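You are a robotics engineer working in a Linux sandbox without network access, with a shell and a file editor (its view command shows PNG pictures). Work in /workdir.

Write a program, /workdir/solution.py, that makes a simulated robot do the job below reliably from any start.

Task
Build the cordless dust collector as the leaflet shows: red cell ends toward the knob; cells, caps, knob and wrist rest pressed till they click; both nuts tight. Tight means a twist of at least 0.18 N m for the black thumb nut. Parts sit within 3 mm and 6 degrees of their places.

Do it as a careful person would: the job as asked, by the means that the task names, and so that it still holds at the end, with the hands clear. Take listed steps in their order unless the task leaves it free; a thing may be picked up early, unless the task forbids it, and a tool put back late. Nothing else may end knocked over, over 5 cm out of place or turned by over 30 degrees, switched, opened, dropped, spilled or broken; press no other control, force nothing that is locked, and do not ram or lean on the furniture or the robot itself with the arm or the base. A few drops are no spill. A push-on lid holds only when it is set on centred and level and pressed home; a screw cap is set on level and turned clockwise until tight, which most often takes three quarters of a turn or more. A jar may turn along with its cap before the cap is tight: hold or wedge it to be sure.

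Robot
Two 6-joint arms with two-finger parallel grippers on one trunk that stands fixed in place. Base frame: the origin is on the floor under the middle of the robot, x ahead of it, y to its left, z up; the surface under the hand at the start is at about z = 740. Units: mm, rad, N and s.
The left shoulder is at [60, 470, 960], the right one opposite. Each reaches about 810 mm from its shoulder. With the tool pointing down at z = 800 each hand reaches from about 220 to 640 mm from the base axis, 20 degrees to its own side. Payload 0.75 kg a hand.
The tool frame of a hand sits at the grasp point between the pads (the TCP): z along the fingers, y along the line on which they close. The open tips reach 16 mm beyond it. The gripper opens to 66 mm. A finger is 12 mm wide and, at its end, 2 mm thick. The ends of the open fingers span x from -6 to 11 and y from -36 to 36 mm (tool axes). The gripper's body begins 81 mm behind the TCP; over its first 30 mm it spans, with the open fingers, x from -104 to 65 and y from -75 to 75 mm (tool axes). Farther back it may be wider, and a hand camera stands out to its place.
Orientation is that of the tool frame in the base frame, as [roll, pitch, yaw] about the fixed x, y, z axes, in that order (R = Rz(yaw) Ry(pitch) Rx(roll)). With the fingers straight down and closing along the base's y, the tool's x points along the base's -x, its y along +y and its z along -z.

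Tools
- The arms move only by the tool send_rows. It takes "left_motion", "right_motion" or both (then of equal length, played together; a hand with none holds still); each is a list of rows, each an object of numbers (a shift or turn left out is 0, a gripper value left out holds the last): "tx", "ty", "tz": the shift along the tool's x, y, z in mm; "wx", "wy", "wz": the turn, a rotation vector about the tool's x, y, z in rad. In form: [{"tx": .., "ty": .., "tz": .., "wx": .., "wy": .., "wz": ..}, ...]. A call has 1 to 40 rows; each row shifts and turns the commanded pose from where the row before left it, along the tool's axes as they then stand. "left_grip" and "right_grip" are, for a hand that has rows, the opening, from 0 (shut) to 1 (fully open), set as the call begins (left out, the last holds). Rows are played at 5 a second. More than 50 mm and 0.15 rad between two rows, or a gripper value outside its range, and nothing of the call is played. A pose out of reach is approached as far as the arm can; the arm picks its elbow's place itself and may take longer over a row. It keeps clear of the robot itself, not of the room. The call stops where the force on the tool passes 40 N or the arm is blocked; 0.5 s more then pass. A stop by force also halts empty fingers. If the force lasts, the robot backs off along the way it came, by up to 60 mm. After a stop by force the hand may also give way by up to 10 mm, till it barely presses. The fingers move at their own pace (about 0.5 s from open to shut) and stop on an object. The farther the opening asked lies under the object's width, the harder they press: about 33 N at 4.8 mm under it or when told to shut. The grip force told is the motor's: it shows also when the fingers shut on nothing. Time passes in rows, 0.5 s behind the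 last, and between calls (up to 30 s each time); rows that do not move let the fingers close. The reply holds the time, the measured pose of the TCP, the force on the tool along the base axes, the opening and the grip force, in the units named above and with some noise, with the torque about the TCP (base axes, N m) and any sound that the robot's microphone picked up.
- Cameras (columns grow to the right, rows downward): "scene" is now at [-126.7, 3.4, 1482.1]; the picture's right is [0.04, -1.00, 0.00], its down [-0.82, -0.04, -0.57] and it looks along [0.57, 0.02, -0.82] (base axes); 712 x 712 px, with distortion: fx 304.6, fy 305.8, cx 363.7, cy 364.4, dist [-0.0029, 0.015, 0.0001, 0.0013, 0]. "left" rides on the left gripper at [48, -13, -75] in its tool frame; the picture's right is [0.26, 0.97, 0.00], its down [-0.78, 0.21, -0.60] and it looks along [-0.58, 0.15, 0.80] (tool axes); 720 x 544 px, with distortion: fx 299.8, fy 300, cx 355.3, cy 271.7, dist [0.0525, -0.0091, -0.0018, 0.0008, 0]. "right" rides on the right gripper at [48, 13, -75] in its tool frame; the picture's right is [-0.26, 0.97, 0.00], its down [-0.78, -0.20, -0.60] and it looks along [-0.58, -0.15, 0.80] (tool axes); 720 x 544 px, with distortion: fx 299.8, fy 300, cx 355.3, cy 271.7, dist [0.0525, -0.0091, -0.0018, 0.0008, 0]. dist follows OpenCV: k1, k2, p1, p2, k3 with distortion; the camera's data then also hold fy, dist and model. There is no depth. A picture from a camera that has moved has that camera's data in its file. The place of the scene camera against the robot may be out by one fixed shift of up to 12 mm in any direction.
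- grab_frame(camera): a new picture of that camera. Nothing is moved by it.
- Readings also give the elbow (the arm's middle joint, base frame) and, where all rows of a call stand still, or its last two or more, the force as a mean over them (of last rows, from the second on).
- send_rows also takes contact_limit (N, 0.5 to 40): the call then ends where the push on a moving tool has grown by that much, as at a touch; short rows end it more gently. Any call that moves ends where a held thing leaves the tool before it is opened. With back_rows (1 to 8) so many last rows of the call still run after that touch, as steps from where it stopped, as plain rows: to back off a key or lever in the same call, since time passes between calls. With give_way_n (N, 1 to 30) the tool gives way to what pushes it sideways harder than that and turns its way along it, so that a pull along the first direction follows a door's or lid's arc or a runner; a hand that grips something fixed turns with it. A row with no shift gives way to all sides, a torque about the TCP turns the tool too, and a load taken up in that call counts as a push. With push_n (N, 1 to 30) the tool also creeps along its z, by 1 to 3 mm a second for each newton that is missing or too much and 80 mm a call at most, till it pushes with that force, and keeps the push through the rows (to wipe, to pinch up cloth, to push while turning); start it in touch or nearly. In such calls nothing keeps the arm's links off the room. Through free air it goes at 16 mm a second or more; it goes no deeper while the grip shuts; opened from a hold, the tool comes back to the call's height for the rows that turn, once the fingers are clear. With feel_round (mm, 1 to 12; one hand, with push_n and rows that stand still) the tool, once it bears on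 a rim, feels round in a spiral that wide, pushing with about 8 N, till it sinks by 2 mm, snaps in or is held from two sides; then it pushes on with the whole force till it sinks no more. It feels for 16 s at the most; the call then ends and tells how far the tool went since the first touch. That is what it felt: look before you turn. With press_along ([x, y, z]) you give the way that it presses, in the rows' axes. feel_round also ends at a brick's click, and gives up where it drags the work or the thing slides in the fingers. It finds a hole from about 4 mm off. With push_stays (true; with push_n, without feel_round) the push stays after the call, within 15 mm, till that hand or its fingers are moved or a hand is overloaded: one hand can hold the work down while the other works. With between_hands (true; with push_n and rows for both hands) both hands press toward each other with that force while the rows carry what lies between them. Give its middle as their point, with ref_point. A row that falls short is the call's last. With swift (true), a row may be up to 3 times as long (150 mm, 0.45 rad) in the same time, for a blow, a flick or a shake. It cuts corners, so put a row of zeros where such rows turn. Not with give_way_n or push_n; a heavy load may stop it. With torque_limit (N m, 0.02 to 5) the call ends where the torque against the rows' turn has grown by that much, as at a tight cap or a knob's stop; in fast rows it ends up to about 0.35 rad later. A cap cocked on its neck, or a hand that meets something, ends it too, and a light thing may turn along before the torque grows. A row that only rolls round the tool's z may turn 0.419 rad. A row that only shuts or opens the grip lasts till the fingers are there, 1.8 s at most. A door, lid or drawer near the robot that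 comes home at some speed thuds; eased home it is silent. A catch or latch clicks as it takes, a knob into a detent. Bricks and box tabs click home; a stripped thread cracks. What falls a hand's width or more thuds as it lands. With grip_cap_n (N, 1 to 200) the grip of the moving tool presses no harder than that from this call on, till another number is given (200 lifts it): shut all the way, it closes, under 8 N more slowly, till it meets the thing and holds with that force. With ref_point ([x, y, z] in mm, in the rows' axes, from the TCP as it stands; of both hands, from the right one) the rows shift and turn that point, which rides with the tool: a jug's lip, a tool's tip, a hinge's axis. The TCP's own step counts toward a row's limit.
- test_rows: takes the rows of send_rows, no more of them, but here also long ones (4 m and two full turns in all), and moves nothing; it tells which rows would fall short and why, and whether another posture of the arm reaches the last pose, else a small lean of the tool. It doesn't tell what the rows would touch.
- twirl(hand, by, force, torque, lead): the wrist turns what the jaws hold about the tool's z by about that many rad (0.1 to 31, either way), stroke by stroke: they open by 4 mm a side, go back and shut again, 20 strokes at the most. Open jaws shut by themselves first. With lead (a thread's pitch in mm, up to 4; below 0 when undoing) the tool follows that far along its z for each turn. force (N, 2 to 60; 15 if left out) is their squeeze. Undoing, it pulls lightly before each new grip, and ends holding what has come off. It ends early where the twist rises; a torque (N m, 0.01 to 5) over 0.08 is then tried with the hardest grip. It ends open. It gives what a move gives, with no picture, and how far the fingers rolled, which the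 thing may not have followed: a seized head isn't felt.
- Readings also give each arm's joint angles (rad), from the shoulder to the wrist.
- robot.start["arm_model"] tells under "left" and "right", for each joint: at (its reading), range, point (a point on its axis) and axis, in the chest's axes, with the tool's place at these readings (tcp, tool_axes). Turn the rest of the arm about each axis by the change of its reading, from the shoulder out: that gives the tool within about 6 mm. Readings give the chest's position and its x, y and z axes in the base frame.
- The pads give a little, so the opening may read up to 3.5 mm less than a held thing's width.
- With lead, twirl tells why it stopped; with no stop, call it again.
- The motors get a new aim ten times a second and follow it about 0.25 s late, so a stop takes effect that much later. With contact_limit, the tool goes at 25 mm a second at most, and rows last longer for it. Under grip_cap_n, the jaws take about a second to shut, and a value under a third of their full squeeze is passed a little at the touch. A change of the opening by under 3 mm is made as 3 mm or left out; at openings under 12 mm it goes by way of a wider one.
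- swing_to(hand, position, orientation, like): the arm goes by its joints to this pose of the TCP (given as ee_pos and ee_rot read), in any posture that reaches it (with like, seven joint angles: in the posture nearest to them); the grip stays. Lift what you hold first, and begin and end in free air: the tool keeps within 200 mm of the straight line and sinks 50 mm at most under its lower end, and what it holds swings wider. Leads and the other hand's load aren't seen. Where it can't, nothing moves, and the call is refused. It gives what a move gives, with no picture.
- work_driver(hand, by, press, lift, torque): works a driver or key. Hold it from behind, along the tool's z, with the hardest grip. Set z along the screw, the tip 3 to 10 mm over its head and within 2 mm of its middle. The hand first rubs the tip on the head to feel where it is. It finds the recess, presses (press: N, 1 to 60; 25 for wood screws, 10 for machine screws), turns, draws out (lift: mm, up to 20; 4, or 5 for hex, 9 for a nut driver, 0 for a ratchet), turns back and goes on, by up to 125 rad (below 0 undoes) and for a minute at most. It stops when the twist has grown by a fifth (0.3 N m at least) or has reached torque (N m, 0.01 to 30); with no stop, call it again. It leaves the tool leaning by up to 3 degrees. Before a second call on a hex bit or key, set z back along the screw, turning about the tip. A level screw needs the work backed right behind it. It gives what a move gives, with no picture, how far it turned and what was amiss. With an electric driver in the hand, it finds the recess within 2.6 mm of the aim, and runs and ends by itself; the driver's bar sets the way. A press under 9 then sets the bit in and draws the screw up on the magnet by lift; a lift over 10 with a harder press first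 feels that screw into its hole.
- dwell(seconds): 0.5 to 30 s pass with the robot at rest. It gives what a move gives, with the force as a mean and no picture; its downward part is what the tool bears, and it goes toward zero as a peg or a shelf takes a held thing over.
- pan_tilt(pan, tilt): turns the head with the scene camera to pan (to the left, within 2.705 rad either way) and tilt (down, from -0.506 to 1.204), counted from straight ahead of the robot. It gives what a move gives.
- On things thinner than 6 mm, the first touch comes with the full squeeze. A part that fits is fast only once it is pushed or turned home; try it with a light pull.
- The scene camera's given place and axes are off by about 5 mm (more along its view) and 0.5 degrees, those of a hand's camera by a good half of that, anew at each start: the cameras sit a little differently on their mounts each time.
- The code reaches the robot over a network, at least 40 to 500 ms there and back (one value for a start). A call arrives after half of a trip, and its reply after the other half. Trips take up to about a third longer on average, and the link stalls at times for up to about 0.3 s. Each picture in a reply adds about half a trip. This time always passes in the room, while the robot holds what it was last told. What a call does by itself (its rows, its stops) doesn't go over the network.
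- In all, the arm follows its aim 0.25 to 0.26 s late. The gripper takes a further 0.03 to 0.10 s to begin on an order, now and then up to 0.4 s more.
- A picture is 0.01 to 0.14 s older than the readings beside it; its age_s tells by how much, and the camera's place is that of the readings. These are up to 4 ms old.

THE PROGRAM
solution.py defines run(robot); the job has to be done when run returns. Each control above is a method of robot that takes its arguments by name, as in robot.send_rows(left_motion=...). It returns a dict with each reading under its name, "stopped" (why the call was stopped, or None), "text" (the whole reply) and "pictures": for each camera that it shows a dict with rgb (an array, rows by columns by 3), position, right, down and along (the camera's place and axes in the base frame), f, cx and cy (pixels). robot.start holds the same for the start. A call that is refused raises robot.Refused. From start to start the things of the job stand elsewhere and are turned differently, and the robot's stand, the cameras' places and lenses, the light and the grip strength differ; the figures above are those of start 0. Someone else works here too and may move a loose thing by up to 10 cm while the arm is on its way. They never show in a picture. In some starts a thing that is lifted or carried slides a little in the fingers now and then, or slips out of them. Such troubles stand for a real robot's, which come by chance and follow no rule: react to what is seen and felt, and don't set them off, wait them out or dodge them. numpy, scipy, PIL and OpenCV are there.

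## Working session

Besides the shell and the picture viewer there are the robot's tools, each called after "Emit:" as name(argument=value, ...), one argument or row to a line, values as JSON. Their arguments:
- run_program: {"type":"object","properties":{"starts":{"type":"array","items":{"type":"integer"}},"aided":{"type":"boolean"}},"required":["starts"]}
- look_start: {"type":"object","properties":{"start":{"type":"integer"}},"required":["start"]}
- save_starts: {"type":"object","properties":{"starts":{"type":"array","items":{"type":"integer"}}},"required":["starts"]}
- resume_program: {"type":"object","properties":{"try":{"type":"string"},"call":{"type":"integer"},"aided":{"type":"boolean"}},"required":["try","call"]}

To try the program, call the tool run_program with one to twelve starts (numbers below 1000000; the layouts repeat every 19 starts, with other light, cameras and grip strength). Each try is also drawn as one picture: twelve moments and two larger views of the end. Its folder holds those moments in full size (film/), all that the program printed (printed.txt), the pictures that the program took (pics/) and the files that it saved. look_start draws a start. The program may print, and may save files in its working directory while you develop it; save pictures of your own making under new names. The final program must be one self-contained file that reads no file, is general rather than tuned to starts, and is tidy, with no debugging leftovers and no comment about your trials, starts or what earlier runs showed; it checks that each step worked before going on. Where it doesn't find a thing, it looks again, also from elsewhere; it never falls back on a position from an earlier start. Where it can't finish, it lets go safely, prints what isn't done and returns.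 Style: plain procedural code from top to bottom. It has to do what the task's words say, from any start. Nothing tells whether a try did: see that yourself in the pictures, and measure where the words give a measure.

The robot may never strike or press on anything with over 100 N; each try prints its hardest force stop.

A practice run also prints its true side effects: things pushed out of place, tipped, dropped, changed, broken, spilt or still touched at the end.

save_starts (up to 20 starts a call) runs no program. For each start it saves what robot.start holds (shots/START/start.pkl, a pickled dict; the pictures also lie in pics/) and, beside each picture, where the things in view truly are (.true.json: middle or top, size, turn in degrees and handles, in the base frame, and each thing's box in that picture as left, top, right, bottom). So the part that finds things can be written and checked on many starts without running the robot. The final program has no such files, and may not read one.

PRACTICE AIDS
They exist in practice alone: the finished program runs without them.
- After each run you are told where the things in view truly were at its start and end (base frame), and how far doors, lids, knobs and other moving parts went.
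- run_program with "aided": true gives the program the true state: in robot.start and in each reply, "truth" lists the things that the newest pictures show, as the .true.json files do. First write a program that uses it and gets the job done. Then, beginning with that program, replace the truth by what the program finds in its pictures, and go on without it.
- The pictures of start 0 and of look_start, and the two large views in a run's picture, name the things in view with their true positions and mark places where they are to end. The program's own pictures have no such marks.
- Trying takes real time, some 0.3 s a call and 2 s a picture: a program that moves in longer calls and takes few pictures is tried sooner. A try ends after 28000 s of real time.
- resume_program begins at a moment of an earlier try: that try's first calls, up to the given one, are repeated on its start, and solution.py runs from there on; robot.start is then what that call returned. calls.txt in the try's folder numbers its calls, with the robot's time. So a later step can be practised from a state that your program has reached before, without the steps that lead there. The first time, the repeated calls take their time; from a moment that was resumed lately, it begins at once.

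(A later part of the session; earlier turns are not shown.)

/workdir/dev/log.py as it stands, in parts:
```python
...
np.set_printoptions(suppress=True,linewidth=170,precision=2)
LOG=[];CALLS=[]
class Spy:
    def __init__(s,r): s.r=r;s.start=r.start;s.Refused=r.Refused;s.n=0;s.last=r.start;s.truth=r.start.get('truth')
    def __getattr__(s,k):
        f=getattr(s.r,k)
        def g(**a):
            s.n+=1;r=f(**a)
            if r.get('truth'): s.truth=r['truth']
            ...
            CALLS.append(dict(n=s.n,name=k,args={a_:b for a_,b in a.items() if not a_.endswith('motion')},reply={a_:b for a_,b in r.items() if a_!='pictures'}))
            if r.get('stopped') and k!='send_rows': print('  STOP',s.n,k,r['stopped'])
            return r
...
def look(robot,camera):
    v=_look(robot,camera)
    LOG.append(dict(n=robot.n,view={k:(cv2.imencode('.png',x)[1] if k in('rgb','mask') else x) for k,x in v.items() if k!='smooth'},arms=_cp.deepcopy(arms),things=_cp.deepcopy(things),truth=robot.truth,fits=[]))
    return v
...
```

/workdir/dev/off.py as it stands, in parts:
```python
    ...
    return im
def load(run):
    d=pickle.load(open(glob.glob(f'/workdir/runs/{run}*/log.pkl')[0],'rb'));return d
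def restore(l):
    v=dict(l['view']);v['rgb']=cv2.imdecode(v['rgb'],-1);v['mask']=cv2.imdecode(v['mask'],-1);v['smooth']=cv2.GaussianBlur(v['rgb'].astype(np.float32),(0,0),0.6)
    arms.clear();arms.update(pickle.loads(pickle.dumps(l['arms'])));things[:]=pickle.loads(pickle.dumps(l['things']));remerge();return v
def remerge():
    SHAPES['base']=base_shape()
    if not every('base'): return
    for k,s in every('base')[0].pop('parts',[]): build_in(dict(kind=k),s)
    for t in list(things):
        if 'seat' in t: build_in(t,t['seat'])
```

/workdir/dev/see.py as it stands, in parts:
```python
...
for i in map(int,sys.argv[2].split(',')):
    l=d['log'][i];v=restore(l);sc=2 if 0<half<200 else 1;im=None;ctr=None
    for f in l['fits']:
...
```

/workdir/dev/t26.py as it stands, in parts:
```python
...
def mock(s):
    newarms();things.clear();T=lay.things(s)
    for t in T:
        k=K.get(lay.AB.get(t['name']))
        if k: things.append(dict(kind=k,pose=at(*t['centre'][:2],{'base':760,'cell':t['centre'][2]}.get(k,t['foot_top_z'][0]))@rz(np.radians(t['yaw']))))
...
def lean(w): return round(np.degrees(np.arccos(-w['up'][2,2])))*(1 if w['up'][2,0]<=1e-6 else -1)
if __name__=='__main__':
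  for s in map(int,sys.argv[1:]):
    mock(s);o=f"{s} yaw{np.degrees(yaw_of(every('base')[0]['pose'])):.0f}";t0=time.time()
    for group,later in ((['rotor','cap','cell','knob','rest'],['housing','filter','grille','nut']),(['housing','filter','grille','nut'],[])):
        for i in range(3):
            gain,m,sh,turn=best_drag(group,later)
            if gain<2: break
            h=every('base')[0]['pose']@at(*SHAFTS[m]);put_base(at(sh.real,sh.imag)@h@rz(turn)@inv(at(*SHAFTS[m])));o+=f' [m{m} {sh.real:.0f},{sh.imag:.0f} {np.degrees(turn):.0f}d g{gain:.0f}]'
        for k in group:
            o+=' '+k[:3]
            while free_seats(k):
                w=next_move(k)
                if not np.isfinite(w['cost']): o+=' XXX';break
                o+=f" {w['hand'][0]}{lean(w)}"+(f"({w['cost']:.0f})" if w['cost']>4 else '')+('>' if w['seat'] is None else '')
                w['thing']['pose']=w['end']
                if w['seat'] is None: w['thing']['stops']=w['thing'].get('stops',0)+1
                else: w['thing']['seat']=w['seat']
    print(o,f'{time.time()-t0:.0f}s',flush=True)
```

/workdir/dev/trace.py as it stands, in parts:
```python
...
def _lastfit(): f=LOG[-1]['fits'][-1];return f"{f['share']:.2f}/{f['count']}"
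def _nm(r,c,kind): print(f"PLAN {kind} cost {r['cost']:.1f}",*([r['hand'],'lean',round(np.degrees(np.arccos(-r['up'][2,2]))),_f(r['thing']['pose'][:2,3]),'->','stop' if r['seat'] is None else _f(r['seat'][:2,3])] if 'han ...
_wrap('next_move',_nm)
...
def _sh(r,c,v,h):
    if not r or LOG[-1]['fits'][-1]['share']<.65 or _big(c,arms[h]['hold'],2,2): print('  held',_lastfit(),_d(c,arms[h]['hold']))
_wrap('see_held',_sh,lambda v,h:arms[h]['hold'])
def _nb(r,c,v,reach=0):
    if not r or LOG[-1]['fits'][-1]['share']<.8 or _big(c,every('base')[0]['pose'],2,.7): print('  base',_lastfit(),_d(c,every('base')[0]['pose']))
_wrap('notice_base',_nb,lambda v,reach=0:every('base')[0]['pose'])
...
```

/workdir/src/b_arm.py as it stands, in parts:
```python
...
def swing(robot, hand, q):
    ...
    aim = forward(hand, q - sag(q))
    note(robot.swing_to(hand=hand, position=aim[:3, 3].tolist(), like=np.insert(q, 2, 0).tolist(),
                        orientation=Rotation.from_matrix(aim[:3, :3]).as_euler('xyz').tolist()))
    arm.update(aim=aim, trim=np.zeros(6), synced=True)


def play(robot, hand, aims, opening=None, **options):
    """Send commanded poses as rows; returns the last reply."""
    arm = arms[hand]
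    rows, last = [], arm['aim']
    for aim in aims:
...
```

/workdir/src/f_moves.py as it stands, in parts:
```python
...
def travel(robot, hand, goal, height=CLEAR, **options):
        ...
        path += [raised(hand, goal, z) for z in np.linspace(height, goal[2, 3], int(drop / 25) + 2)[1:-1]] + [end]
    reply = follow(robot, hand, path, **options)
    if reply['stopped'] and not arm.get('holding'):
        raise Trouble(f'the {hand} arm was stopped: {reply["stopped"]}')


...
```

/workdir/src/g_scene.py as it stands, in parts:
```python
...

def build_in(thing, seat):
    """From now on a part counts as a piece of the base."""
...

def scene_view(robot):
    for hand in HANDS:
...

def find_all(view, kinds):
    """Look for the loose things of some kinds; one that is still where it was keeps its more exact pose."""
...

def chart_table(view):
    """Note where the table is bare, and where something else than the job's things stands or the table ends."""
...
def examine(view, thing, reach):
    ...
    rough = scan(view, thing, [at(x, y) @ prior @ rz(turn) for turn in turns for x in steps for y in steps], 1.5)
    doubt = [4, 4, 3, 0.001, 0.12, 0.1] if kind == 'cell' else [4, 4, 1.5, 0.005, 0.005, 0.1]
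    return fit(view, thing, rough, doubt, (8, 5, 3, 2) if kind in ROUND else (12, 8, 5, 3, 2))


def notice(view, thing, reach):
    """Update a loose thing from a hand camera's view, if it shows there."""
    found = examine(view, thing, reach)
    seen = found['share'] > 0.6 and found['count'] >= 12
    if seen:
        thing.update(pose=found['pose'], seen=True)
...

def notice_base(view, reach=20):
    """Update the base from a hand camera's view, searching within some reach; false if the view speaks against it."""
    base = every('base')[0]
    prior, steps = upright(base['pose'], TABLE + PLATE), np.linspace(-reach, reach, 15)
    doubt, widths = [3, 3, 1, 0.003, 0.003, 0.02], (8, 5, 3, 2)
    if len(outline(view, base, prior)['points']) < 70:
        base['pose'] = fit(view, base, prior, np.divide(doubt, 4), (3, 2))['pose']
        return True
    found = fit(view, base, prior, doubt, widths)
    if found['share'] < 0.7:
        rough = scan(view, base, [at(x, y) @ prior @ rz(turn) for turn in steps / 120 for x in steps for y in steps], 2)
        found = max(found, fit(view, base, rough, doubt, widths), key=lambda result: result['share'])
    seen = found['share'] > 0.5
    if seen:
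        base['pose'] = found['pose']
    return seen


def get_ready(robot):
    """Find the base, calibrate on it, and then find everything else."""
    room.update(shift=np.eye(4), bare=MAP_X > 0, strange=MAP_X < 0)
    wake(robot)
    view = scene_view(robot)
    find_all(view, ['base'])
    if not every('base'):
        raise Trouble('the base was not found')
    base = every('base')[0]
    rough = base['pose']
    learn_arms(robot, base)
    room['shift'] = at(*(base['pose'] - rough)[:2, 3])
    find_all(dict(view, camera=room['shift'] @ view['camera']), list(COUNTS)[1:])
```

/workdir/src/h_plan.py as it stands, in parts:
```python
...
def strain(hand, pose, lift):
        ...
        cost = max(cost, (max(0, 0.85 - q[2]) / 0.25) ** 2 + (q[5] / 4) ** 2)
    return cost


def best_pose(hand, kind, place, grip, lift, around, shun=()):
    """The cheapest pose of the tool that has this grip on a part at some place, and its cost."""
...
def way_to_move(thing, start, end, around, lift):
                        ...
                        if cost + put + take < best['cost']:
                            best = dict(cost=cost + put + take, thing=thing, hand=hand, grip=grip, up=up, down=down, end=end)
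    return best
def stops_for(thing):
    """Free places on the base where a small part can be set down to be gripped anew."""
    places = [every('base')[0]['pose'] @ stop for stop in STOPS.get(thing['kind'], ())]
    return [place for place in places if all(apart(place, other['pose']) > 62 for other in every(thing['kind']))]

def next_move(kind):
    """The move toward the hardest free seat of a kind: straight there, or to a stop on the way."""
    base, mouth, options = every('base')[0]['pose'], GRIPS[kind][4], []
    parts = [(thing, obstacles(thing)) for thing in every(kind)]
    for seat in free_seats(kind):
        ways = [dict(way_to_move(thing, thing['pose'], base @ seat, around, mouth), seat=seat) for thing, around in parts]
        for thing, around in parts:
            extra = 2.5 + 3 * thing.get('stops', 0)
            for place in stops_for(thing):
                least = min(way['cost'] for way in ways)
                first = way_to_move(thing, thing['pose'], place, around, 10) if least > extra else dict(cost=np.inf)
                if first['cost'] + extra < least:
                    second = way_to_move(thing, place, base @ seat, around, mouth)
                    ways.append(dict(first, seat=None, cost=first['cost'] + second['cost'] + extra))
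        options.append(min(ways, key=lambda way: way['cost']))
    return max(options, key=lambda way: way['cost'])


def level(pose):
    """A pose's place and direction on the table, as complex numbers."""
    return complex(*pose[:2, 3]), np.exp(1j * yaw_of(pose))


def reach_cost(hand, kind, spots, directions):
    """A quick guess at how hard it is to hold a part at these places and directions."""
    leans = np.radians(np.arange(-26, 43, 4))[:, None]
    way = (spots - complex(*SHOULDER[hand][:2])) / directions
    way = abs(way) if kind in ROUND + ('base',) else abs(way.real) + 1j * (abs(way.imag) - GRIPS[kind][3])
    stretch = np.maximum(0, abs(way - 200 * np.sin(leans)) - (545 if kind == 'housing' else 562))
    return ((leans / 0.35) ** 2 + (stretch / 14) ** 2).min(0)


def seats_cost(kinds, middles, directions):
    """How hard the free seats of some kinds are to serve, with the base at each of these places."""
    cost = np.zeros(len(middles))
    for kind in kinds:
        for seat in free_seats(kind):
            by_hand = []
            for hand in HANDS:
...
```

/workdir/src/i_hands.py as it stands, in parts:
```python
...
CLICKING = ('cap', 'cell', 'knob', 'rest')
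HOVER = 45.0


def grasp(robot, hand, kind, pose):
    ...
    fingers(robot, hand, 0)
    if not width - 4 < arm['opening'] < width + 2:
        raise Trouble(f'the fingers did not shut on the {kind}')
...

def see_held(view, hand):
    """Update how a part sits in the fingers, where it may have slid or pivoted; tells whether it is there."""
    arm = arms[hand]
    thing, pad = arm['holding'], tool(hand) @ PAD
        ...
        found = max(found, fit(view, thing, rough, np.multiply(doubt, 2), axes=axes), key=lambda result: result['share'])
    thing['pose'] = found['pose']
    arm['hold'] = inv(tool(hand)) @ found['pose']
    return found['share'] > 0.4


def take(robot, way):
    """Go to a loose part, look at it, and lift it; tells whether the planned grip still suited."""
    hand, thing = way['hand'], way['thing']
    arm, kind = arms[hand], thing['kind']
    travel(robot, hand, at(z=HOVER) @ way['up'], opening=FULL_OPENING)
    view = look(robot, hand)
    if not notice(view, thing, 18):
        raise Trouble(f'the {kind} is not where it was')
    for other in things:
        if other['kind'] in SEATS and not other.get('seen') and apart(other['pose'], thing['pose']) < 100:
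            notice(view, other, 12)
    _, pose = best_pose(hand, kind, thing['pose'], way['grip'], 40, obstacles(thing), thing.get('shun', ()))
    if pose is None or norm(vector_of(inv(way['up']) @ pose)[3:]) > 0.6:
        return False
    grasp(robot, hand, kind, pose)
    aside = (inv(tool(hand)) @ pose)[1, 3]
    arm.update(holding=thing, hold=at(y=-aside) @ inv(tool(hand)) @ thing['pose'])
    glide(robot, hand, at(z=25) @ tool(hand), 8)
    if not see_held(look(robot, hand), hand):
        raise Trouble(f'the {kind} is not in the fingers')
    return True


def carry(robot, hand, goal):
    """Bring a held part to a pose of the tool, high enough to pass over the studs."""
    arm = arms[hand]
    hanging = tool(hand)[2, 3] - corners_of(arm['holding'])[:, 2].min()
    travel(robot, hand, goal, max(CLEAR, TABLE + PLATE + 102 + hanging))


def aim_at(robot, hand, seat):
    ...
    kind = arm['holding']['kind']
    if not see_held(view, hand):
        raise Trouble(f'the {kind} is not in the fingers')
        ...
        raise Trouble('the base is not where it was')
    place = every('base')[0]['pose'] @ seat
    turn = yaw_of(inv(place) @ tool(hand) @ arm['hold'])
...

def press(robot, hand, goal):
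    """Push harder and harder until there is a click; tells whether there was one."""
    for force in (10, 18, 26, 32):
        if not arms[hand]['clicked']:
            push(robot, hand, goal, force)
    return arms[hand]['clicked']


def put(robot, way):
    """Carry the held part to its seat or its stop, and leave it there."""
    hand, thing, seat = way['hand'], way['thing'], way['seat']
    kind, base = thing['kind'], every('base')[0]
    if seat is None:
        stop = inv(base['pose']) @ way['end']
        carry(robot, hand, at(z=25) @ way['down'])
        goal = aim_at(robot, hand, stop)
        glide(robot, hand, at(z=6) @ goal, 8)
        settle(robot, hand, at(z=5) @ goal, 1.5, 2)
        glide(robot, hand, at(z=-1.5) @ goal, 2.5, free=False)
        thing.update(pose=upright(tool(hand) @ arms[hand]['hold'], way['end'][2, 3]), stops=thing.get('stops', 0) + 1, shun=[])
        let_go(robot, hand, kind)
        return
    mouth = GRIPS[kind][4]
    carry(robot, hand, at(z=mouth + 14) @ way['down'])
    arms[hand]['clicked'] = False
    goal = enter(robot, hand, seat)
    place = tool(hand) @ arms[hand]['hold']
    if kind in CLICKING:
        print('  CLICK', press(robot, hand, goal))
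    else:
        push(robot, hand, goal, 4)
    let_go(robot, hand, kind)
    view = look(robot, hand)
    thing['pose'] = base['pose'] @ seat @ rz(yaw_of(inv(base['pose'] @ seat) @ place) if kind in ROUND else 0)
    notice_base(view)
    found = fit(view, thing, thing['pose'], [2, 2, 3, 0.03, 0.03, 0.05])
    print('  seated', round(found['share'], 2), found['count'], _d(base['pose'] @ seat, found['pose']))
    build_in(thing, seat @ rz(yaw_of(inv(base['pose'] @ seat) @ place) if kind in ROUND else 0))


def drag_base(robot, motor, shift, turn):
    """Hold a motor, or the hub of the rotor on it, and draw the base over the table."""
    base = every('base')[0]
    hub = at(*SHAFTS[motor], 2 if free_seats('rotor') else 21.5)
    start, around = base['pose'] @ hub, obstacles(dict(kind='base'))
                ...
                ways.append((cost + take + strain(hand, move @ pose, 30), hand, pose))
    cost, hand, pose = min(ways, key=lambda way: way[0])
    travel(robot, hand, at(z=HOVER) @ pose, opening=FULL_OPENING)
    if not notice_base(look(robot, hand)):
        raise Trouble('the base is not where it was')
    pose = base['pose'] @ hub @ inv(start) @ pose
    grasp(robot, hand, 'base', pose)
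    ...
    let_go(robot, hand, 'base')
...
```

```bash
cd /workdir; cat > /tmp/e.py <<'E'
import sys;sys.path.insert(0,'dev')
from ed import *
# ---- arm
cut(B,"    note(robot.swing_to(","def play",'''    try:
        note(robot.swing_to(hand=hand, position=aim[:3, 3].tolist(), like=np.insert(q, 2, 0).tolist(),
                            orientation=Rotation.from_matrix(aim[:3, :3]).as_euler('xyz').tolist()))
        arm.update(aim=aim, trim=np.zeros(6), synced=True)
    except robot.Refused:
        arm['aim'] = at_rest(hand)


''')
sub(F,'''    reply = follow(robot, hand, path, **options)
    if reply['stopped'] and not arm.get('holding'):
        raise Trouble(f'the {hand} arm was stopped: {reply["stopped"]}')
''','''    stopped = follow(robot, hand, path, **options)['stopped']
    if stopped:
        raise Trouble(f'the {hand} arm was stopped: {stopped}')
''')
sub(F,"    things.clear()\n","    things.clear()\n    SHAPES['base'] = base_shape()\n")
# ---- scene
cut(G,"def build_in","def scene_view",'''def forget(thing):
    things[:] = [other for other in things if other is not thing]


def build_in(thing, seat):
    """From now on a part counts as a piece of the base."""
    forget(thing)
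    every('base')[0].setdefault('parts', []).append((thing['kind'], seat))
    SHAPES['base'] = SHAPES['base'] + [solid(apply(seat, piece['points']), piece['colour'], piece['traced'] and piece['colour'] != 'dark')
                                       for piece in SHAPES[thing['kind']]]


def within(kind, point, half_x, half_y):
    return any(np.all(abs(apply(inv(thing['pose']), point)[:2]) < [half_x, half_y]) for thing in every(kind))


def aboard(thing):
    return thing['kind'] != 'base' and within('base', thing['pose'][:3, 3], 145, 90)


def move_base(pose):
    """The base is found at a new pose, and what lies on it has gone along."""
    base = every('base')[0]
    for thing in [thing for thing in things if aboard(thing)]:
        thing['pose'] = pose @ inv(base['pose']) @ thing['pose']
    base['pose'] = pose


def lying(kind, x, y, yaw):
    return at(x, y, TABLE + LYING.get(kind, (0, 4))[within('tray', [x, y, TABLE], 165, 132)]) @ rz(yaw)


''')
cut(G,"def find_all","def chart_table",'''def find_missing(view, kinds):
    """Look for those things of some kinds whose place is not known, but not where they were sought in vain."""
    for kind in kinds:
        missing = (len(free_seats(kind)) if kind in SEATS else COUNTS[kind]) - len(every(kind))
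        if missing:
            taken = room['strange'] & (kind in ROUND + ('cell', 'grille'))
            for thing in things + [miss for miss in room['misses'] if miss['kind'] == kind]:
                taken |= thing['kind'] != 'tray' and covered(thing, 3, view['camera'][:3, 3])
            barred = (distance_from(taken) <= ELBOW_ROOM.get(kind, 5)) | (np.minimum(*REACHES) > 770 - 1.2 * ELBOW_ROOM.get(kind, 0))
            things.extend([dict(kind=kind, pose=lying(kind, *place)) for _, *place in spot(view, kind, barred, missing)])


''')
cut(G,"    doubt = [4, 4, 3, 0.001","def notice(",'''    doubt = [4, 4, 3, 0.001, 0.12, 0.1] if kind == 'cell' else [4, 4, 1.5, 0.005, 0.005, 0.1]
    found = fit(view, thing, rough, doubt, (8, 5, 3, 2) if kind in ROUND else (12, 8, 5, 3, 2))
    if found['share'] < 0.75 and kind != 'cell':
        tilted = fit(view, thing, rough, [6, 6, 6, 0.12, 0.12, 0.1], (12, 12, 8, 5, 3, 2))
        found = tilted if tilted['share'] > max(0.7, found['share'] + 0.15) else found
    return found


''')
cut(G,"def notice_base",None,'''def notice_base(view, reach=20):
    """Update the base from a hand camera's view, searching within some reach of where it was."""
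    base = every('base')[0]
    prior, steps = upright(base['pose'], TABLE + PLATE), np.linspace(-reach, reach, 15)
    doubt, widths = [3, 3, 1, 0.003, 0.003, 0.02], (8, 5, 3, 2)
    if len(outline(view, base, prior)['points']) < 70:
        move_base(fit(view, base, prior, np.divide(doubt, 4), (3, 2))['pose'])
        return
    found = fit(view, base, prior, doubt, widths)
    if found['share'] < 0.7:
        rough = scan(view, base, [at(x, y) @ prior @ rz(turn) for turn in steps / 120 for x in steps for y in steps], 2)
        found = max(found, fit(view, base, rough, doubt, widths), key=lambda result: result['share'])
    base['missed'] = found['share'] < 0.45
    if base['missed']:
        raise Trouble('the base is not where it was')
    move_base(found['pose'])


def trace_base(view):
    """Find the base again in the scene camera's view, with whatever has been built onto it."""
    base = every('base')[0]
    prior, steps = upright(base['pose'], TABLE + PLATE), np.arange(-125, 126, 5)
    roughs = [scan(view, base, [at(x, y) @ turned for x in steps for y in steps], 1.5)
              for turned in [prior @ rz(turn) for turn in np.arange(-9, 10) * 0.07]]
    found = max([fit(view, base, rough, [5, 5, 0.1, 0.001, 0.001, 0.05], (4, 3, 2)) for rough in roughs], key=lambda result: result['count'])
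    move_base(found['pose'])
    base['missed'] = False


def search(robot, kind):
    """Find a part of some kind: with the scene camera, else with the hands' cameras, else by starting afresh."""
    find_missing(scene_view(robot), [other for other in COUNTS if other in SEATS])
    places = [miss['pose'][:2, 3] for miss in room['misses'] if miss['kind'] == kind][-1:]
    places += [(room['edge'] + x, y * side) for side in (-1, 1) for x, y in ((110, 400), (330, 400), (330, 130), (110, 130))]
    for x, y in places:
        hand = 'left' if y > 0 else 'right'
        pose = gaze(hand, [x, y, TABLE], 230, 0)
        if pose is not None and not every(kind):
            travel(robot, hand, pose, opening=FULL_OPENING)
            find_missing(balanced(look(robot, hand)), [kind])
    if not every(kind):
        room['misses'] = []
        things[:] = [thing for thing in things if thing['kind'] not in SEATS or aboard(thing)]
        find_missing(scene_view(robot), [other for other in COUNTS if other in SEATS])
    if not every(kind):
        raise Trouble(f'no {kind} was found')


def lose(thing):
    """Note that a part is not where it was thought to be."""
    forget(thing)
    room['misses'].append(thing)
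    return Trouble(f'the {thing["kind"]} is not where it was')


def get_ready(robot):
    """Find the base, calibrate on it, and then find everything else."""
    room.update(shift=np.eye(4), bare=MAP_X > 0, strange=MAP_X < 0, misses=[])
    wake(robot)
    view = scene_view(robot)
    find_missing(view, ['base'])
    if not every('base'):
        raise Trouble('the base was not found')
    base = every('base')[0]
    rough = base['pose']
    learn_arms(robot, base)
    room['shift'] = at(*(base['pose'] - rough)[:2, 3])
    view = scene_view(robot)
    find_missing(view, ['tray', 'housing', 'rest', 'filter'])
    chart_table(view)
    find_missing(view, COUNTS)
''')
sub(G,"    base = every('base')[0]\n    for thing in [thing","    base = every('base')[0]\n    for thing in [thing")
# ---- plan
cut(H,"def next_move","def level",'''def next_move(kind):
    """The move toward the hardest free seat of a kind: straight there, or to a stop. A part on its way goes first."""
    base, mouth, options = every('base')[0]['pose'], GRIPS[kind][4], []
    started = [thing for thing in every(kind) if 'seat' in thing and aboard(thing)][:1]
    parts = [(thing, obstacles(thing)) for thing in started or every(kind)]
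    for seat in [thing['seat'] for thing in started] or free_seats(kind):
        ways = [dict(way_to_move(thing, thing['pose'], base @ seat, around, mouth), seat=seat, stop=None) for thing, around in parts]
        for thing, around in parts:
            extra = 2.5 + 3 * thing.get('stops', 0)
            for stop in stops_for(thing):
                least = min(way['cost'] for way in ways)
                first = way_to_move(thing, thing['pose'], base @ stop, around, 10) if least > extra else dict(cost=np.inf)
                if first['cost'] + extra < least:
                    second = way_to_move(thing, base @ stop, base @ seat, around, mouth)
                    ways.append(dict(first, seat=seat, stop=stop, cost=first['cost'] + second['cost'] + extra))
        options.append(min(ways, key=lambda way: way['cost']))
    return max(options, key=lambda way: way['cost'])


def longest_stroke(place):
    """The hand, and its poses in the nut's axes, that turn a nut farthest clockwise in one grip."""
    best = (-np.inf, None, [])
    for hand in HANDS:
        for cost, grip in grips_on('nut'):
            stroke, before = [], None
            for turn in np.arange(0, 4 * PI, 0.07):
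                hold = at(z=1.5) @ rz(-turn) @ grip @ at(x=PAD[0, 3])
                q = readings_for(hand, place @ hold) if strain(hand, place @ hold, 30) < 2.5 else None
                stroke = [] if q is None else [hold] if before is None or np.max(abs(q - before)) > 0.5 else stroke + [hold]
                best = max(best, (len(stroke) / (1 + cost), hand, stroke), key=lambda option: option[0])
                before = q
    if len(best[2]) < 10:
        raise Trouble('the nut is out of reach')
    return best[1:]


''')
cut(H,"    places = [every('base')[0]['pose'] @ stop","def next_move",'''    base = every('base')[0]['pose']
    return [stop for stop in STOPS.get(thing['kind'], ()) if all(apart(base @ stop, other['pose']) > 62 for other in every(thing['kind']))]


''')
sub(H,"up=up, down=down, end=end)","up=up, down=down)")
sub(H,"import","import") if False else None
# ---- hands
sub(I,"    if not width - 4 < arm['opening'] < width + 2:","    if not max(width - 4, width / 3) < arm['opening'] < width + 2:")
cut(I,"def take(","def carry",'''def take(robot, way):
    """Go to a loose part, look at it, and lift it."""
    hand, thing = way['hand'], way['thing']
    arm, kind = arms[hand], thing['kind']
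    travel(robot, hand, at(z=HOVER) @ way['up'], opening=FULL_OPENING)
    view = look(robot, hand)
    if not notice(view, thing, 18):
        raise lose(thing)
    for other in things:
        if other['kind'] in SEATS and not other.get('seen') and apart(other['pose'], thing['pose']) < 100:
            notice(view, other, 12)
    shun = thing.setdefault('shun', [])
    _, pose = best_pose(hand, kind, thing['pose'], way['grip'], 40, obstacles(thing), shun)
    if pose is None:
        raise Trouble(f'the {kind} needs another grip')
    if norm(vector_of(inv(way['up']) @ pose)[3:]) > 0.6:
        travel(robot, hand, at(z=HOVER) @ pose)
        if not notice(look(robot, hand), thing, 8):
            raise lose(thing)
        _, pose = min((best_pose(hand, kind, thing['pose'], way['grip'], 40, obstacles(thing), shun), (99, pose)), key=lambda option: option[0])
    shun.append(pose)
    grasp(robot, hand, kind, pose)
    aside = (inv(tool(hand)) @ pose)[1, 3]
    arm.update(holding=thing, origin=thing['pose'], hold=at(y=-aside) @ inv(tool(hand)) @ thing['pose'])
    glide(robot, hand, at(z=25) @ tool(hand), 8)
    see_held(look(robot, hand), hand)
    shun.clear()


''')
sub(I,"where it may have slid or pivoted; tells whether it is there.","where it may have slid or pivoted.")
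sub(I,"    thing['pose'] = found['pose']\n    arm['hold'] = inv(tool(hand)) @ found['pose']\n    return found['share'] > 0.4\n",
'''    if found['share'] < 0.4 or not holds(hand):
        raise Trouble(f'the {thing["kind"]} is not in the fingers as it should be')
    thing['pose'] = found['pose']
    arm['hold'] = inv(tool(hand)) @ found['pose']
''')
sub(I,"def see_held",'''def holds(hand):
    arm = arms[hand]
    return arm['holding'] is not None and arm['opening'] > GRIPS[arm['holding']['kind']][0] / 3


def see_held''')
cut(I,"    if not see_held(view, hand):","    place = every","    see_held(view, hand)\n    notice_base(view)\n")
cut(I,"def press(","def drag_base",'''def press(robot, hand, goal):
    """Push harder and harder until there is a click."""
    for force in (10, 18, 26, 32):
        if not arms[hand]['clicked']:
            push(robot, hand, goal, force)


def poke(robot, hand, thing):
    """Press on the middle of a part's top with the shut fingertips."""
    tips = apply(tool(hand), np.multiply(FINGER_TIP, [1, 0, 1]))
    tip = np.average(tips, 0, np.exp(tips[:, 2].min() - tips[:, 2]))
    goal = at(*(np.r_[thing['pose'][:2, 3], corners_of(thing)[:, 2].max()] - tip)) @ tool(hand)
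    glide(robot, hand, at(z=10) @ goal, 8, opening=0)
    settle(robot, hand, at(z=7) @ goal, 1, 3)
    glide(robot, hand, at(z=-1) @ goal, 3, free=False)
    press(robot, hand, goal)
    rise(robot, hand, goal[2, 3] + 30, opening=FULL_OPENING)


def set_down(robot, hand, goal):
    """Leave the held part on a flat place."""
    arm = arms[hand]
    thing = arm['holding']
    glide(robot, hand, at(z=6) @ goal, 8)
    settle(robot, hand, at(z=5) @ goal, 1.5, 2)
    glide(robot, hand, at(z=-1.5) @ goal, 2.5, free=False)
    thing['pose'] = at(z=-height_over(hand, goal)) @ tool(hand) @ arm['hold']
    let_go(robot, hand, thing['kind'])


def off_seat(robot, hand, thing, seat):
    """Look how far a part that stands free is from its seat; infinite if it does not show there."""
    view = look(robot, hand)
    notice_base(view)
    place = every('base')[0]['pose'] @ seat
    found = fit(view, thing, place, [2, 2, 3, 0.03, 0.03, 0.05])
    if found['share'] < 0.55:
        return np.inf
    thing['pose'] = found['pose']
    return max(apart(place, found['pose']), np.max(abs(corners_of(thing) - corners_of(dict(thing, pose=place)))[:, 2]))


def put(robot, way):
    """Carry the held part to its stop or its seat, and leave it there."""
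    hand, thing, seat = way['hand'], way['thing'], way['seat']
    arm, kind, base = arms[hand], thing['kind'], every('base')[0]
    thing['seat'] = seat
    if way['stop'] is not None:
        carry(robot, hand, at(z=25) @ way['down'])
        set_down(robot, hand, aim_at(robot, hand, way['stop']))
        thing['stops'] = thing.get('stops', 0) + 1
        return
    carry(robot, hand, at(z=GRIPS[kind][4] + 14) @ way['down'])
    arm['clicked'] = False
    goal = enter(robot, hand, seat)
    thing['pose'] = tool(hand) @ arm['hold']
    seat = seat @ rz(yaw_of(inv(base['pose'] @ seat) @ thing['pose']) if kind in ROUND else 0)
    if kind in CLICKING:
        press(robot, hand, goal)
    else:
        push(robot, hand, goal, 4)
    let_go(robot, hand, kind)
    if kind == 'nut':
        thing['threaded'] = True
        return
    off = off_seat(robot, hand, thing, seat)
    for _ in range(2):
        if kind in CLICKING and not arm['clicked'] and off < 8:
            poke(robot, hand, thing)
            off = off_seat(robot, hand, thing, seat)
    for roll in (0.8, -0.8):
        pose = gaze(hand, (base['pose'] @ seat)[:3, 3], 130, roll)
        if off > 2.6 and pose is not None:
            travel(robot, hand, pose, opening=FULL_OPENING)
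            off = off_seat(robot, hand, thing, seat)
    if not (arm['clicked'] if kind in CLICKING else off < 2.6):
        raise Trouble(f'the {kind} is not home')
    build_in(thing, seat)


def tighten(robot, nut):
    """Run a nut down its stud stroke by stroke, until a fresh grip turns it no farther."""
    base, seat = every('base')[0], nut['seat']
    hand, stroke = longest_stroke(upright(base['pose'], TABLE + PLATE) @ seat)
    arm, height = arms[hand], np.clip((inv(base['pose'] @ seat) @ nut['pose'])[2, 3], 0, 8)
    travel(robot, hand, at(z=height + 22) @ base['pose'] @ seat @ stroke[0], opening=44)
    total, met = 0.0, False
    while total < 70:
        view = look(robot, hand)
        notice_base(view)
        found = fit(view, nut, base['pose'] @ seat @ at(z=height), [0.5, 0.5, 3, 0.01, 0.01, 0.01])
        if found['share'] < 0.5:
            nut['threaded'] = total > 0
            raise Trouble('the nut does not show on its stud')
        nut['pose'], height = found['pose'], (inv(base['pose'] @ seat) @ found['pose'])[2, 3]
        place = upright(base['pose'] @ seat, found['pose'][2, 3])
        grasp(robot, hand, 'nut', place @ stroke[0])
        first = tool(hand)
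        poses = [at(z=-0.07 * i / (2 * PI)) @ place @ hold for i, hold in enumerate(stroke)][2::1 if height < 2.5 else 2]
        path = [pressing(hand, pose, [0, 0, -6]) for pose in poses]
        stopped = follow(robot, hand, path, free=False, torque_limit=TWIST)['stopped']
        turned = (0.3 - yaw_of(tool(hand) @ inv(first))) % (2 * PI) - 0.3
        total, height = total + max(turned, 1), height - turned / (2 * PI)
        fingers(robot, hand)
        fingers(robot, hand, 44)
        rise(robot, hand, tool(hand)[2, 3] + 20)
        if met and stopped and turned < 0.6:
            build_in(nut, seat)
            return
        met = bool(stopped) and height < 2
        back = [at(z=22) @ place @ hold for hold in stroke[:int(turned / 0.07) + 1][::-2] + stroke[:1]]
        follow(robot, hand, [readings_for(hand, pose, False) for pose in back], free=False)
        swing(robot, hand, arm['q'])
    raise Trouble('the nut does not get tight')


''')
sub(I,"HOVER = 45.0\n","HOVER = 45.0\nTWIST = 0.26\n")
sub(I,"2 if free_seats('rotor') else 21.5)","2 if any(apart(seat, at(*SHAFTS[motor])) < 10 for seat in free_seats('rotor')) else 21.5)")
sub(I,"    if not notice_base(look(robot, hand)):\n        raise Trouble('the base is not where it was')\n","    notice_base(look(robot, hand))\n")
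sub(I,"    if not notice_base(look(robot, hand), 25):\n        raise Trouble('the base is not where it was')","    notice_base(look(robot, hand), 25)")
sub(I,"    base['pose'] = at(*(tool(hand) - first)[:2, 3]) @ base['pose'] @ hub @ rz(turn) @ inv(hub)","    move_base(at(*(tool(hand) - first)[:2, 3]) @ base['pose'] @ hub @ rz(turn) @ inv(hub))")
sub(I,"    cost, hand, pose = min(ways, key=lambda way: way[0])","    if not ways:\n        raise Trouble('the base is out of reach')\n    _, hand, pose = min(ways, key=lambda way: way[0])")
cut(J,"def arrange",None,'''def arrange(robot, kinds, later):
    """Drag the base to where the hands reach its seats well."""
    for _ in range(3):
        gain, *drag = best_drag(kinds, later)
        if gain < 2:
            break
        drag_base(robot, *drag)


def install(robot, kind):
    """Fill one seat with a part of some kind."""
    free = len(free_seats(kind))
    while len(free_seats(kind)) == free:
        threaded = [thing for thing in every(kind) if thing.get('threaded')]
        if threaded:
            tighten(robot, threaded[0])
            continue
        if not every(kind):
            search(robot, kind)
        way = next_move(kind)
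        if way['cost'] == np.inf:
            raise Trouble(f'the {kind} cannot be brought to its place')
        take(robot, way)
        put(robot, way)


def free_hands(robot):
    """Put back what is still held, open the fingers and lift the hands away."""
    for hand, arm in arms.items():
        if holds(hand):
            goal = arm['origin'] @ inv(arm['hold'])
            carry(robot, hand, at(z=25) @ goal)
            set_down(robot, hand, goal)
        elif arm['holding'] is not None:
            lose(arm['holding'])
        arm['holding'] = None
        if not arm['parked']:
            fingers(robot, hand, max(arm['opening'] + 8, 20))
            park(robot, hand)


def persist(robot, step, *arguments):
    """Do a step, and after each trouble clear up and begin it again."""
    for attempt in range(8):
        try:
            if attempt:
                free_hands(robot)
                if any(base.get('missed') for base in every('base')):
                    trace_base(scene_view(robot))
            return step(robot, *arguments)
        except (Trouble, robot.Refused) as trouble:
            reason = str(trouble)
            print(f'Trying again: {reason}.')
    raise Trouble(reason)


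def run(robot):
    try:
        persist(robot, get_ready)
        for kinds, later in ((BELOW, ABOVE), (ABOVE, ())):
            persist(robot, arrange, kinds, later)
            for kind in kinds:
                while free_seats(kind):
                    persist(robot, install, kind)
        print('The dust collector is built.')
    except Trouble as trouble:
        undone = [kind for kind in SEATS if not every('base') or free_seats(kind)]
        print(f'Gave up: {trouble}. Not fitted: {", ".join(undone)}.')
    free_hands(robot)
''')
E
python3 /tmp/e.py
cat > dev/state.py <<'E'
import base64 as _b64, zlib as _zl
def checkpoint(robot,name):
    _pk.dump(dict(n=robot.n,arms=arms,things=things,room=room,extra=EXTRA),open(f'cp_{name}.pkl','wb'))
EXTRA={}
def resume(robot):
    d=_pk.loads(_zl.decompress(_b64.b64decode(STATE)));arms.update(d['arms']);things[:]=d['things'];room.update(d['room']);room.setdefault('misses',[]);EXTRA.update(d['extra']);robot.n=d['n'];remerge();[a.setdefault('clicked',False) for a in arms.values()]
def err(hand,goal):
    t=tool(hand);return np.r_[t[:3,3]-goal[:3,3],np.degrees(Rotation.from_matrix(t[:3,:3]@goal[:3,:3].T).as_rotvec())]
def remerge():
    SHAPES['base']=base_shape()
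    if not every('base'): return
    b=every('base')[0];parts=b.pop('parts',[])
    for k,s in parts: build_in(dict(kind=k),s)
E
python3 - <<'E'
import sys;sys.path.insert(0,'dev')
from ed import *
sub('dev/off.py',"    for t in list(things):\n        if 'seat' in t: build_in(t,t['seat'])\n","")
cut('dev/t26.py',"if __name__",None,'''if __name__=='__main__':
  for s in map(int,sys.argv[1:]):
    SHAPES['base']=base_shape();mock(s);o=f"{s} yaw{np.degrees(yaw_of(every('base')[0]['pose'])):.0f}";t0=time.time();base=every('base')[0]
    for group,later in ((BELOW,ABOVE),(ABOVE,())):
        for i in range(3):
            gain,m,sh,turn=best_drag(group,later)
            if gain<2: break
            h=base['pose']@at(*SHAFTS[m]);move_base(at(sh.real,sh.imag)@h@rz(turn)@inv(at(*SHAFTS[m])));o+=f' [m{m} {sh.real:.0f},{sh.imag:.0f} {np.degrees(turn):.0f}d g{gain:.0f}]'
        for k in group:
            o+=' '+k[:3]
            while free_seats(k):
                w=next_move(k)
                if not np.isfinite(w['cost']): o+=' XXX';break
                o+=f" {w['hand'][0]}{lean(w)}"+(f"({w['cost']:.0f})" if w['cost']>4 else '')+('>' if w['stop'] is not None else '')
                t=w['thing'];t['seat']=w['seat']
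                if w['stop'] is not None: t['stops']=t.get('stops',0)+1;t['pose']=base['pose']@w['stop']
                else:
                    if k=='nut':
                        try: h,st=longest_stroke(base['pose']@w['seat']);o+=f"<{h[0]}{np.degrees(np.arccos(-st[0][2,2])):.0f}:{len(st)*.07:.1f}>"
                        except Trouble: o+='<XXX>'
                    build_in(t,w['seat'])
    print(o,f'{time.time()-t0:.0f}s',flush=True)
''')
E
bash dev/p26.sh
```

```text
0 yaw-88 [m1 -90,0 7d g6] rot r8> l0 r21 r8 cap r0> l8 r21 r8 cel r21 r8 r0 kno r0 res r8 hou l0 fil l0 gri l0 nut r8> l0<l0:5.7> r0(4)<r0:5.7> 4s
1 yaw-6 [m1 -40,-60 9d g15] rot r15 r8 r0 cap r15 r8 r0 cel r0 r0 r0 kno r15(25) res r0 hou l8 fil l15 gri l15 nut r27<l27:1.3> r0<l0:5.7> 2s
2 yaw-174 [m2 -30,-60 4d g135] rot r21 r8 r0 cap r21 r8 r0 cel r8(5)> l8 r32 r15 kno r0 res r-21 hou l0 fil l-15 gri l-15 nut r27<l27:1.8> r0<l0:5.7> 3s
3 yaw5 [m2 -20,-90 -11d g17] rot r15 r8 r27 cap r15 r8 r0 cel r0 r0 r0 kno r8 res r0 hou l0 fil l0 gri l0 nut r21<l15:2.0> r0<l0:5.7> 3s
4 yaw-169 [m2 -10,-70 7d g14] rot r15 r15 r21 cap r15 r0 r0 cel r27 r8 r0 kno r0 res r8 [m2 -30,110 -19d g809] hou l-15 fil l-21 gri l-21 nut r27<r32:1.5> r0<l0:5.7> 2s
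5 yaw7 [m2 -40,-90 -8d g26] rot r0> l8 r21 r32 cap r32 r21 r15 cel r-15 r0 r0 kno r37(4) res r0 hou l0 fil l0 gri l0 nut r15> l15<l15:2.2> r8<l0:5.7> 3s
6 yaw-86 [m2 -80,-10 -14d g4] [m0 -60,0 12d g5] rot r8> l0 r15> l0 r42(4) cap r8> l0 r8> l0 r27 cel l32 r-27 r8 kno r0 res r21 hou l0 fil l0 gri l0 nut r27(5)> l0<l0:5.7> r15<l0:5.7> 5s
7 yaw-89 [m1 -60,0 4d g6] rot r15 r0 r8 cap r15 r0 r0 cel r0 r0 r0 kno r0 res r0 hou l15 fil l-15 gri l-15 nut r27<l0:5.7> r0<r0:5.7> 2s
8 yaw-163 [m1 -40,-50 -10d g5] rot r27 r15 r27 cap l27 r15 r8 cel l-21 r42(32)> l8 r42(33)> l8 kno r21 res l21 hou l0 fil l0 gri l0 nut r8> l15<l15:2.2> r0<r0:5.7> 3s
9 yaw-175 [m2 -10,-50 5d g13] [m0 -10,-30 -7d g2] rot r8 r0 r21 cap r8 r0 r0 cel r-27 r15 r0 kno r0 res r15 [m2 0,120 -20d g235] hou l15 fil l15 gri l-15 nut r27<r32:1.7> r8<r0:5.7> 2s
10 yaw-1 [m2 -50,-50 -2d g31] rot r21 r8 r32 cap r21 r8 r0 cel r8 r0 r0 kno r-21 res r0 hou l42(6) fil l-27 gri l-27 nut r32<r32:1.2> r0<l0:5.7> 2s
11 yaw91 [m1 -50,0 -3d g31] rot r21 r15 r21 cap r21 r8 r8 cel r8(5)> l15 r-21 r8 kno r8(7)> l15 res r15 hou l0 fil l0 gri l0 nut r32<l0:5.7> r0<r0:5.7> 2s
12 yaw4 rot r21 r8 r21 cap r21 r8 r0 cel r8 r0 r0 kno r21 res r0 hou l0 fil l8 gri l8 nut r32<l27:1.6> r0<l0:5.7> 2s
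13 yaw-90 [m1 -110,0 8d g10] rot r0> l0 r27 r15 cap r0> l0 r27 r15 cel r32 r15 r0 kno r0 res r15 hou l0 fil l0 gri l0 nut r15> l0<l0:5.7> r8<r0:5.7> 4s
14 yaw-91 [m1 -80,0 5d g4] rot r27 r15 r0 cap r27 r15 r0 cel r15 r0 r0 kno r0 res r0 hou l0 fil l0 gri l0 nut r0> l8<l0:5.7> r0<r0:5.7> 2s
15 yaw-90 [m1 -90,10 8d g5] rot r8 r0 r0 cap r8 r0 r0 cel r0 r0 r0 kno r0 res r0 hou l8 fil l8 gri l8 nut r21<l0:5.7> r0<r0:5.7> 2s
16 yaw-93 [m1 -110,0 7d g8] rot r15 r0 r0 cap r15 r0 r0 cel r8 r0 r0 kno r0 res r0 hou l0 fil l0 gri l0 nut r27<l0:5.7> r0<r0:5.7> 2s
17 yaw-24 [m0 -90,-80 27d g39] rot r27 r15 r21 cap r27 r15 r8 cel r-8 r0 r0 kno r21 res r0 hou l0 fil l0 gri l0 nut r8> l0<l0:5.7> r8<l0:5.7> 3s
18 yaw90 [m1 -70,0 -4d g8] rot r8 r21 r27 cap r8 r0 r0 cel r-21 r0 r0 kno r8> l0 res r8 hou l0 fil l8 gri l8 nut r15<l0:5.7> r0<r0:5.7> 2s
```

```bash
cd /workdir; cp src/h_plan.py /tmp/h_plan.bak; python3 - <<'E'
import sys;sys.path.insert(0,'dev')
from ed import *
cut(H,"            by_hand = []","    return cost\n\n\ndef best_drag",'''            takes = np.array([[min([reach_cost(hand, kind, *level(thing['pose']))[0] for thing in every(kind)], default=0)] for hand in HANDS])
            puts = np.array([reach_cost(hand, kind, middles + directions * level(seat)[0], directions) for hand in HANDS])
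            cost += np.minimum(np.maximum(puts, takes), puts + 2.5 if kind in STOPS else np.inf).min(0) ** 1.5 / 2
            cost += 6 * np.sqrt(puts.min(0)) if kind == 'nut' else 0
''')
E
bash dev/p26.sh | sed 's/ rot .* res [rl]-*[0-9]*//'
```

```text
0 yaw-88 [m1 -90,0 7d g9] hou l0 fil l0 gri l0 nut r8> l0<l0:5.7> r0(4)<r0:5.7> 4s
1 yaw-6 [m1 -40,-70 10d g12] [m1 0,100 -7d g4] hou l0 fil l0 gri l0 nut r21(4)> l15<l15:2.2> r15<l0:5.7> 2s
2 yaw-174 [m2 -20,-70 6d g137] [m1 10,60 7d g6] hou l0 fil l0 gri l0 nut r8> l15<l15:2.1> r0<l0:5.7> 3s
3 yaw5 [m2 -30,-60 -5d g13] hou l0 fil l0 gri l0 nut r27<l0:5.7> r0<l0:5.7> 3s
4 yaw-169 [m2 -10,-70 7d g14] [m2 -30,110 -19d g808] hou l-15 fil l-21 gri l-21 nut r27<r32:1.5> r0<l0:5.7> 2s
5 yaw7 [m2 -40,-90 -8d g25] [m2 0,70 10d g3] hou l0 fil l0 gri l0 nut r27(4)> l0<l0:5.7> r21<l0:5.7> 3s
6 yaw-86 [m2 -80,0 -13d g5] [m0 -50,-10 9d g6] hou l0 fil l0 gri l0 nut r-8(4)> l-8<l0:5.7> r15<l0:5.7> 5s
7 yaw-89 [m1 -60,0 4d g6] hou l15 fil l-15 gri l-15 nut r27<l0:5.7> r0<r0:5.7> 2s
8 yaw-163 [m1 -40,-50 -10d g4] [m0 -10,-30 -7d g2] [m1 10,90 8d g4] hou l0 fil l0 gri l0 nut r27(4)> l8<l0:5.7> r15<l0:5.7> 3s
9 yaw-175 [m2 -10,-50 5d g13] [m0 -10,-30 -7d g2] [m2 0,120 -20d g232] hou l15 fil l15 gri l-15 nut r27<r32:1.7> r8<r0:5.7> 2s
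10 yaw-1 [m1 -40,-90 12d g29] [m1 -10,100 -7d g132] hou l0 fil l8 gri l-8 nut r15(5)> l27<l27:1.3> r8<l0:5.7> 2s
11 yaw91 [m1 -50,0 -3d g31] hou l0 fil l0 gri l0 nut r32<l0:5.7> r0<r0:5.7> 2s
12 yaw4 [m1 -10,80 -4d g4] hou l0 fil l0 gri l0 nut r21(4)> l8<l8:2.2> r15<l0:5.7> 2s
13 yaw-90 [m1 -110,0 8d g13] [m2 -10,-10 -3d g2] hou l0 fil l0 gri l0 nut r15> l0<l0:5.7> r0<l0:5.7> 4s
14 yaw-91 [m1 -80,0 5d g5] hou l0 fil l0 gri l0 nut r0> l8<l0:5.7> r0<r0:5.7> 2s
15 yaw-90 [m1 -90,10 8d g5] hou l8 fil l8 gri l8 nut r21<l0:5.7> r0<r0:5.7> 2s
16 yaw-93 [m1 -110,0 7d g8] hou l0 fil l0 gri l0 nut r27<l0:5.7> r0<r0:5.7> 2s
17 yaw-24 [m0 -90,-80 27d g40] hou l0 fil l0 gri l0 nut r8> l0<l0:5.7> r8<l0:5.7> 3s
18 yaw90 [m1 -70,0 -4d g8] hou l0 fil l8 gri l8 nut r15<l0:5.7> r0<r0:5.7> 2s
```

```bash
cd /workdir; df -h . | tail -1; du -sh runs; du -sh runs/015_start0/* ; ls runs/015_start0/pics | head -8; cat runs/015_start0/pics/$(ls runs/015_start0/pics | sed -n 7p) | head -c 600; free -g | head -2
```

```text
/dev/vda        252G  2.8G   79G   4% /
919M	runs
8.0K	runs/015_start0/calls.txt
428K	runs/015_start0/cp_arrrotor.pkl
428K	runs/015_start0/cp_rotor.pkl
2.5M	runs/015_start0/film
1.2M	runs/015_start0/film.png
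24M	runs/015_start0/log.pkl
23M	runs/015_start0/pics
8.0K	runs/015_start0/printed.txt
80K	runs/015_start0/solution.py
036_right.json
036_right.png
041_left.json
041_left.png
054_left.json
054_left.png
060_right.json
060_right.png
{"position": [479.2, -336.4, 887.7], "right": [0.0604, 0.9949, 0.0814], "down": [0.7082, -0.1002, 0.6989], "along": [0.7034, 0.0155, -0.7106], "f": 299.8, "cx": 355.3, "cy": 271.7, "fy": 300.0, "dist": [0.0525, -0.0091, -0.0018, 0.0008, 0], "model": "radial", "age_s": 0.034}               total        used        free      shared  buff/cache   available
Mem:               3           0           3           0           0           3
```

```bash
cd /workdir; python3 - <<'E'
import sys;sys.path.insert(0,'dev')
from ed import *
sub('dev/log.py',"view={k:(cv2.imencode('.png',x)[1] if k in('rgb','mask') else x) for k,x in v.items() if k!='smooth'}","cam=camera,misses=_cp.deepcopy(room['misses']),view={k:x for k,x in v.items() if k not in('smooth','rgb','mask')}")
sub('dev/log.py',"LOG=[];CALLS=[]\n","""LOG=[];CALLS=[]
import builtins as _bi
_TR=open('trace.txt','w')
def tr(*a,**k): _bi.print(*a,file=_TR,flush=True,**k)
def print(*a): tr('##',_SPY[0].n,*a);_bi.print(_SPY[0].n,*a)
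_SPY=[]
""")
sub('dev/log.py',"s.truth=r.start.get('truth')\n","s.truth=r.start.get('truth');_SPY.append(s)\n")
sub('dev/log.py',"if r.get('stopped') and k!='send_rows': print('  STOP',s.n,k,r['stopped'])","if k!='send_rows' and (r.get('stopped') or 'heard' in r.get('text','')): tr('  STOP',s.n,k,r.get('stopped'),[l for l in r['text'].split('\\n') if 'heard' in l])")
s=open('dev/trace.py').read().replace('print(','tr(')
s=s.replace("'stop' if r['seat'] is None else _f(r['seat'][:2,3])]","'stop' if r['stop'] is not None else '',_f(r['seat'][:2,3]),'call',_SPY[0].n,'t',_SPY[0].last['clock']]")
s=s.replace("if not r or LOG[-1]['fits'][-1]['share']<.65","if LOG[-1]['fits'][-1]['share']<.65").replace("if not r or LOG[-1]['fits'][-1]['share']<.8 or","if LOG[-1]['fits'][-1]['share']<.6 or")
s+='''_wrap('off_seat',lambda r,c,robot,h,t,seat:tr('  off_seat',robot.n,t['kind'],round(r,1),_lastfit(),_d(every('base')[0]['pose']@seat,LOG[-1]['fits'][-1]['pose']),'clicked' if arms[h]['clicked'] else ''))
_wrap('poke',lambda r,c,robot,h,t:tr('  poked',robot.n,arms[h]['clicked']))
_wrap('longest_stroke',lambda r,c,p:tr('STROKE',r[0],round(np.degrees(np.arccos(-r[1][0][2,2]))),len(r[1])*.07))
def _fo(r,c,robot,h,path,*a,**k):
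    if 'torque_limit' in k:
        n=[t for t in every('nut') if t.get('threaded')][0];b=every('base')[0]['pose']
        tr('  stroke',robot.n,f"h {(inv(b@n['seat'])@n['pose'])[2,3]:.1f}",_lastfit(),f"turned {(.3-yaw_of(tool(h)@inv(c)))%(2*PI)-.3:.2f} tq {r[h+'_ft_torque'][2]:.2f}",'moved',_f((tool(h)@at(z=13.3)-c@at(z=13.3))[:3,3]),'base',_f(np.r_[b[:2,3],np.degrees(yaw_of(b))]),arms[h]['opening'])
_wrap('follow',_fo,lambda robot,h,*a,**k:tool(h))
_wrap('find_missing',lambda r,c,v,kinds:len(things)>c and tr('FOUND',v['hand'],*[t['kind']+_f(t['pose'][:3,3]) for t in things[c:]]),lambda v,k:len(things))
_wrap('learn_arms',lambda r,c,*a:tr('CALIB',len(r),_f(np.sqrt((r**2).mean(0)))))
_wrap('trace_base',lambda r,c,v:tr('TRACED',_d(c,every('base')[0]['pose'])),lambda v:every('base')[0]['pose'])
'''
open('dev/trace.py','w').write(s)
cut('dev/off.py',"def load","def remerge",'''def load(run):
    p=glob.glob(f'/workdir/runs/{run}*/log.pkl')[0];d=pickle.load(open(p,'rb'));room.update(d['room'])
    for l in d['log']: l['dir']=p[:-7]
    return d
def look_at(d,n): return [l for l in d['log'] if l['n']<=n][-1]
def restore(l):
    v=dict(l['view']);v['rgb']=np.ascontiguousarray(cv2.imread(f"{l['dir']}pics/{l['n']:03d}_{l['cam']}.png")[...,::-1]);v['smooth']=cv2.GaussianBlur(v['rgb'].astype(np.float32),(0,0),0.6)
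    arms.clear();arms.update(pickle.loads(pickle.dumps(l['arms'])));things[:]=pickle.loads(pickle.dumps(l['things']));room['misses']=l['misses'];remerge()
    v['mask']=finger_mask(v,arms[v['hand']]['mount'],arms[v['hand']]['opening']) if v['hand'] else np.zeros(v['rgb'].shape[:2],np.uint8)
    for a in arms.values():
        if a['holding'] is not None: a['holding']=min(every(a['holding']['kind']),key=lambda t:apart(t['pose'],a['holding']['pose']))
    return v
''')
sub('dev/see.py',"l=d['log'][i];","l=look_at(d,i);")
E
cat > dev/main.py <<'E'
import traceback as _tb
_run,_persist,_get_ready,_arrange=run,persist,get_ready,arrange
def persist(robot,step,*a):
    r=_persist(robot,step,*a);checkpoint(robot,robot.n);tr('CP',robot.n,step.__name__,*a[:1]);return r
def get_ready(robot):
    if 'STATE' in globals(): resume(robot)
    else: _get_ready(robot)
def arrange(robot,kinds,later):
    if not EXTRA.get(kinds): _arrange(robot,kinds,later)
    EXTRA[kinds]=True
def run(robot):
    robot=Spy(robot);t0=_tm.process_time()
    try: _run(robot)
    except Exception: print('CRASH',_tb.format_exc()[-900:])
    finally: dump();tr('cpu',_tm.process_time()-t0)
E
cat > dev/mk.sh <<'E'
cd /workdir; python3 dev/build.py dev/log.py dev/state.py dev/trace.py "$@" dev/main.py; python3 -m py_compile solution.py && echo built
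E
bash dev/mk.sh
```

```text
built
```

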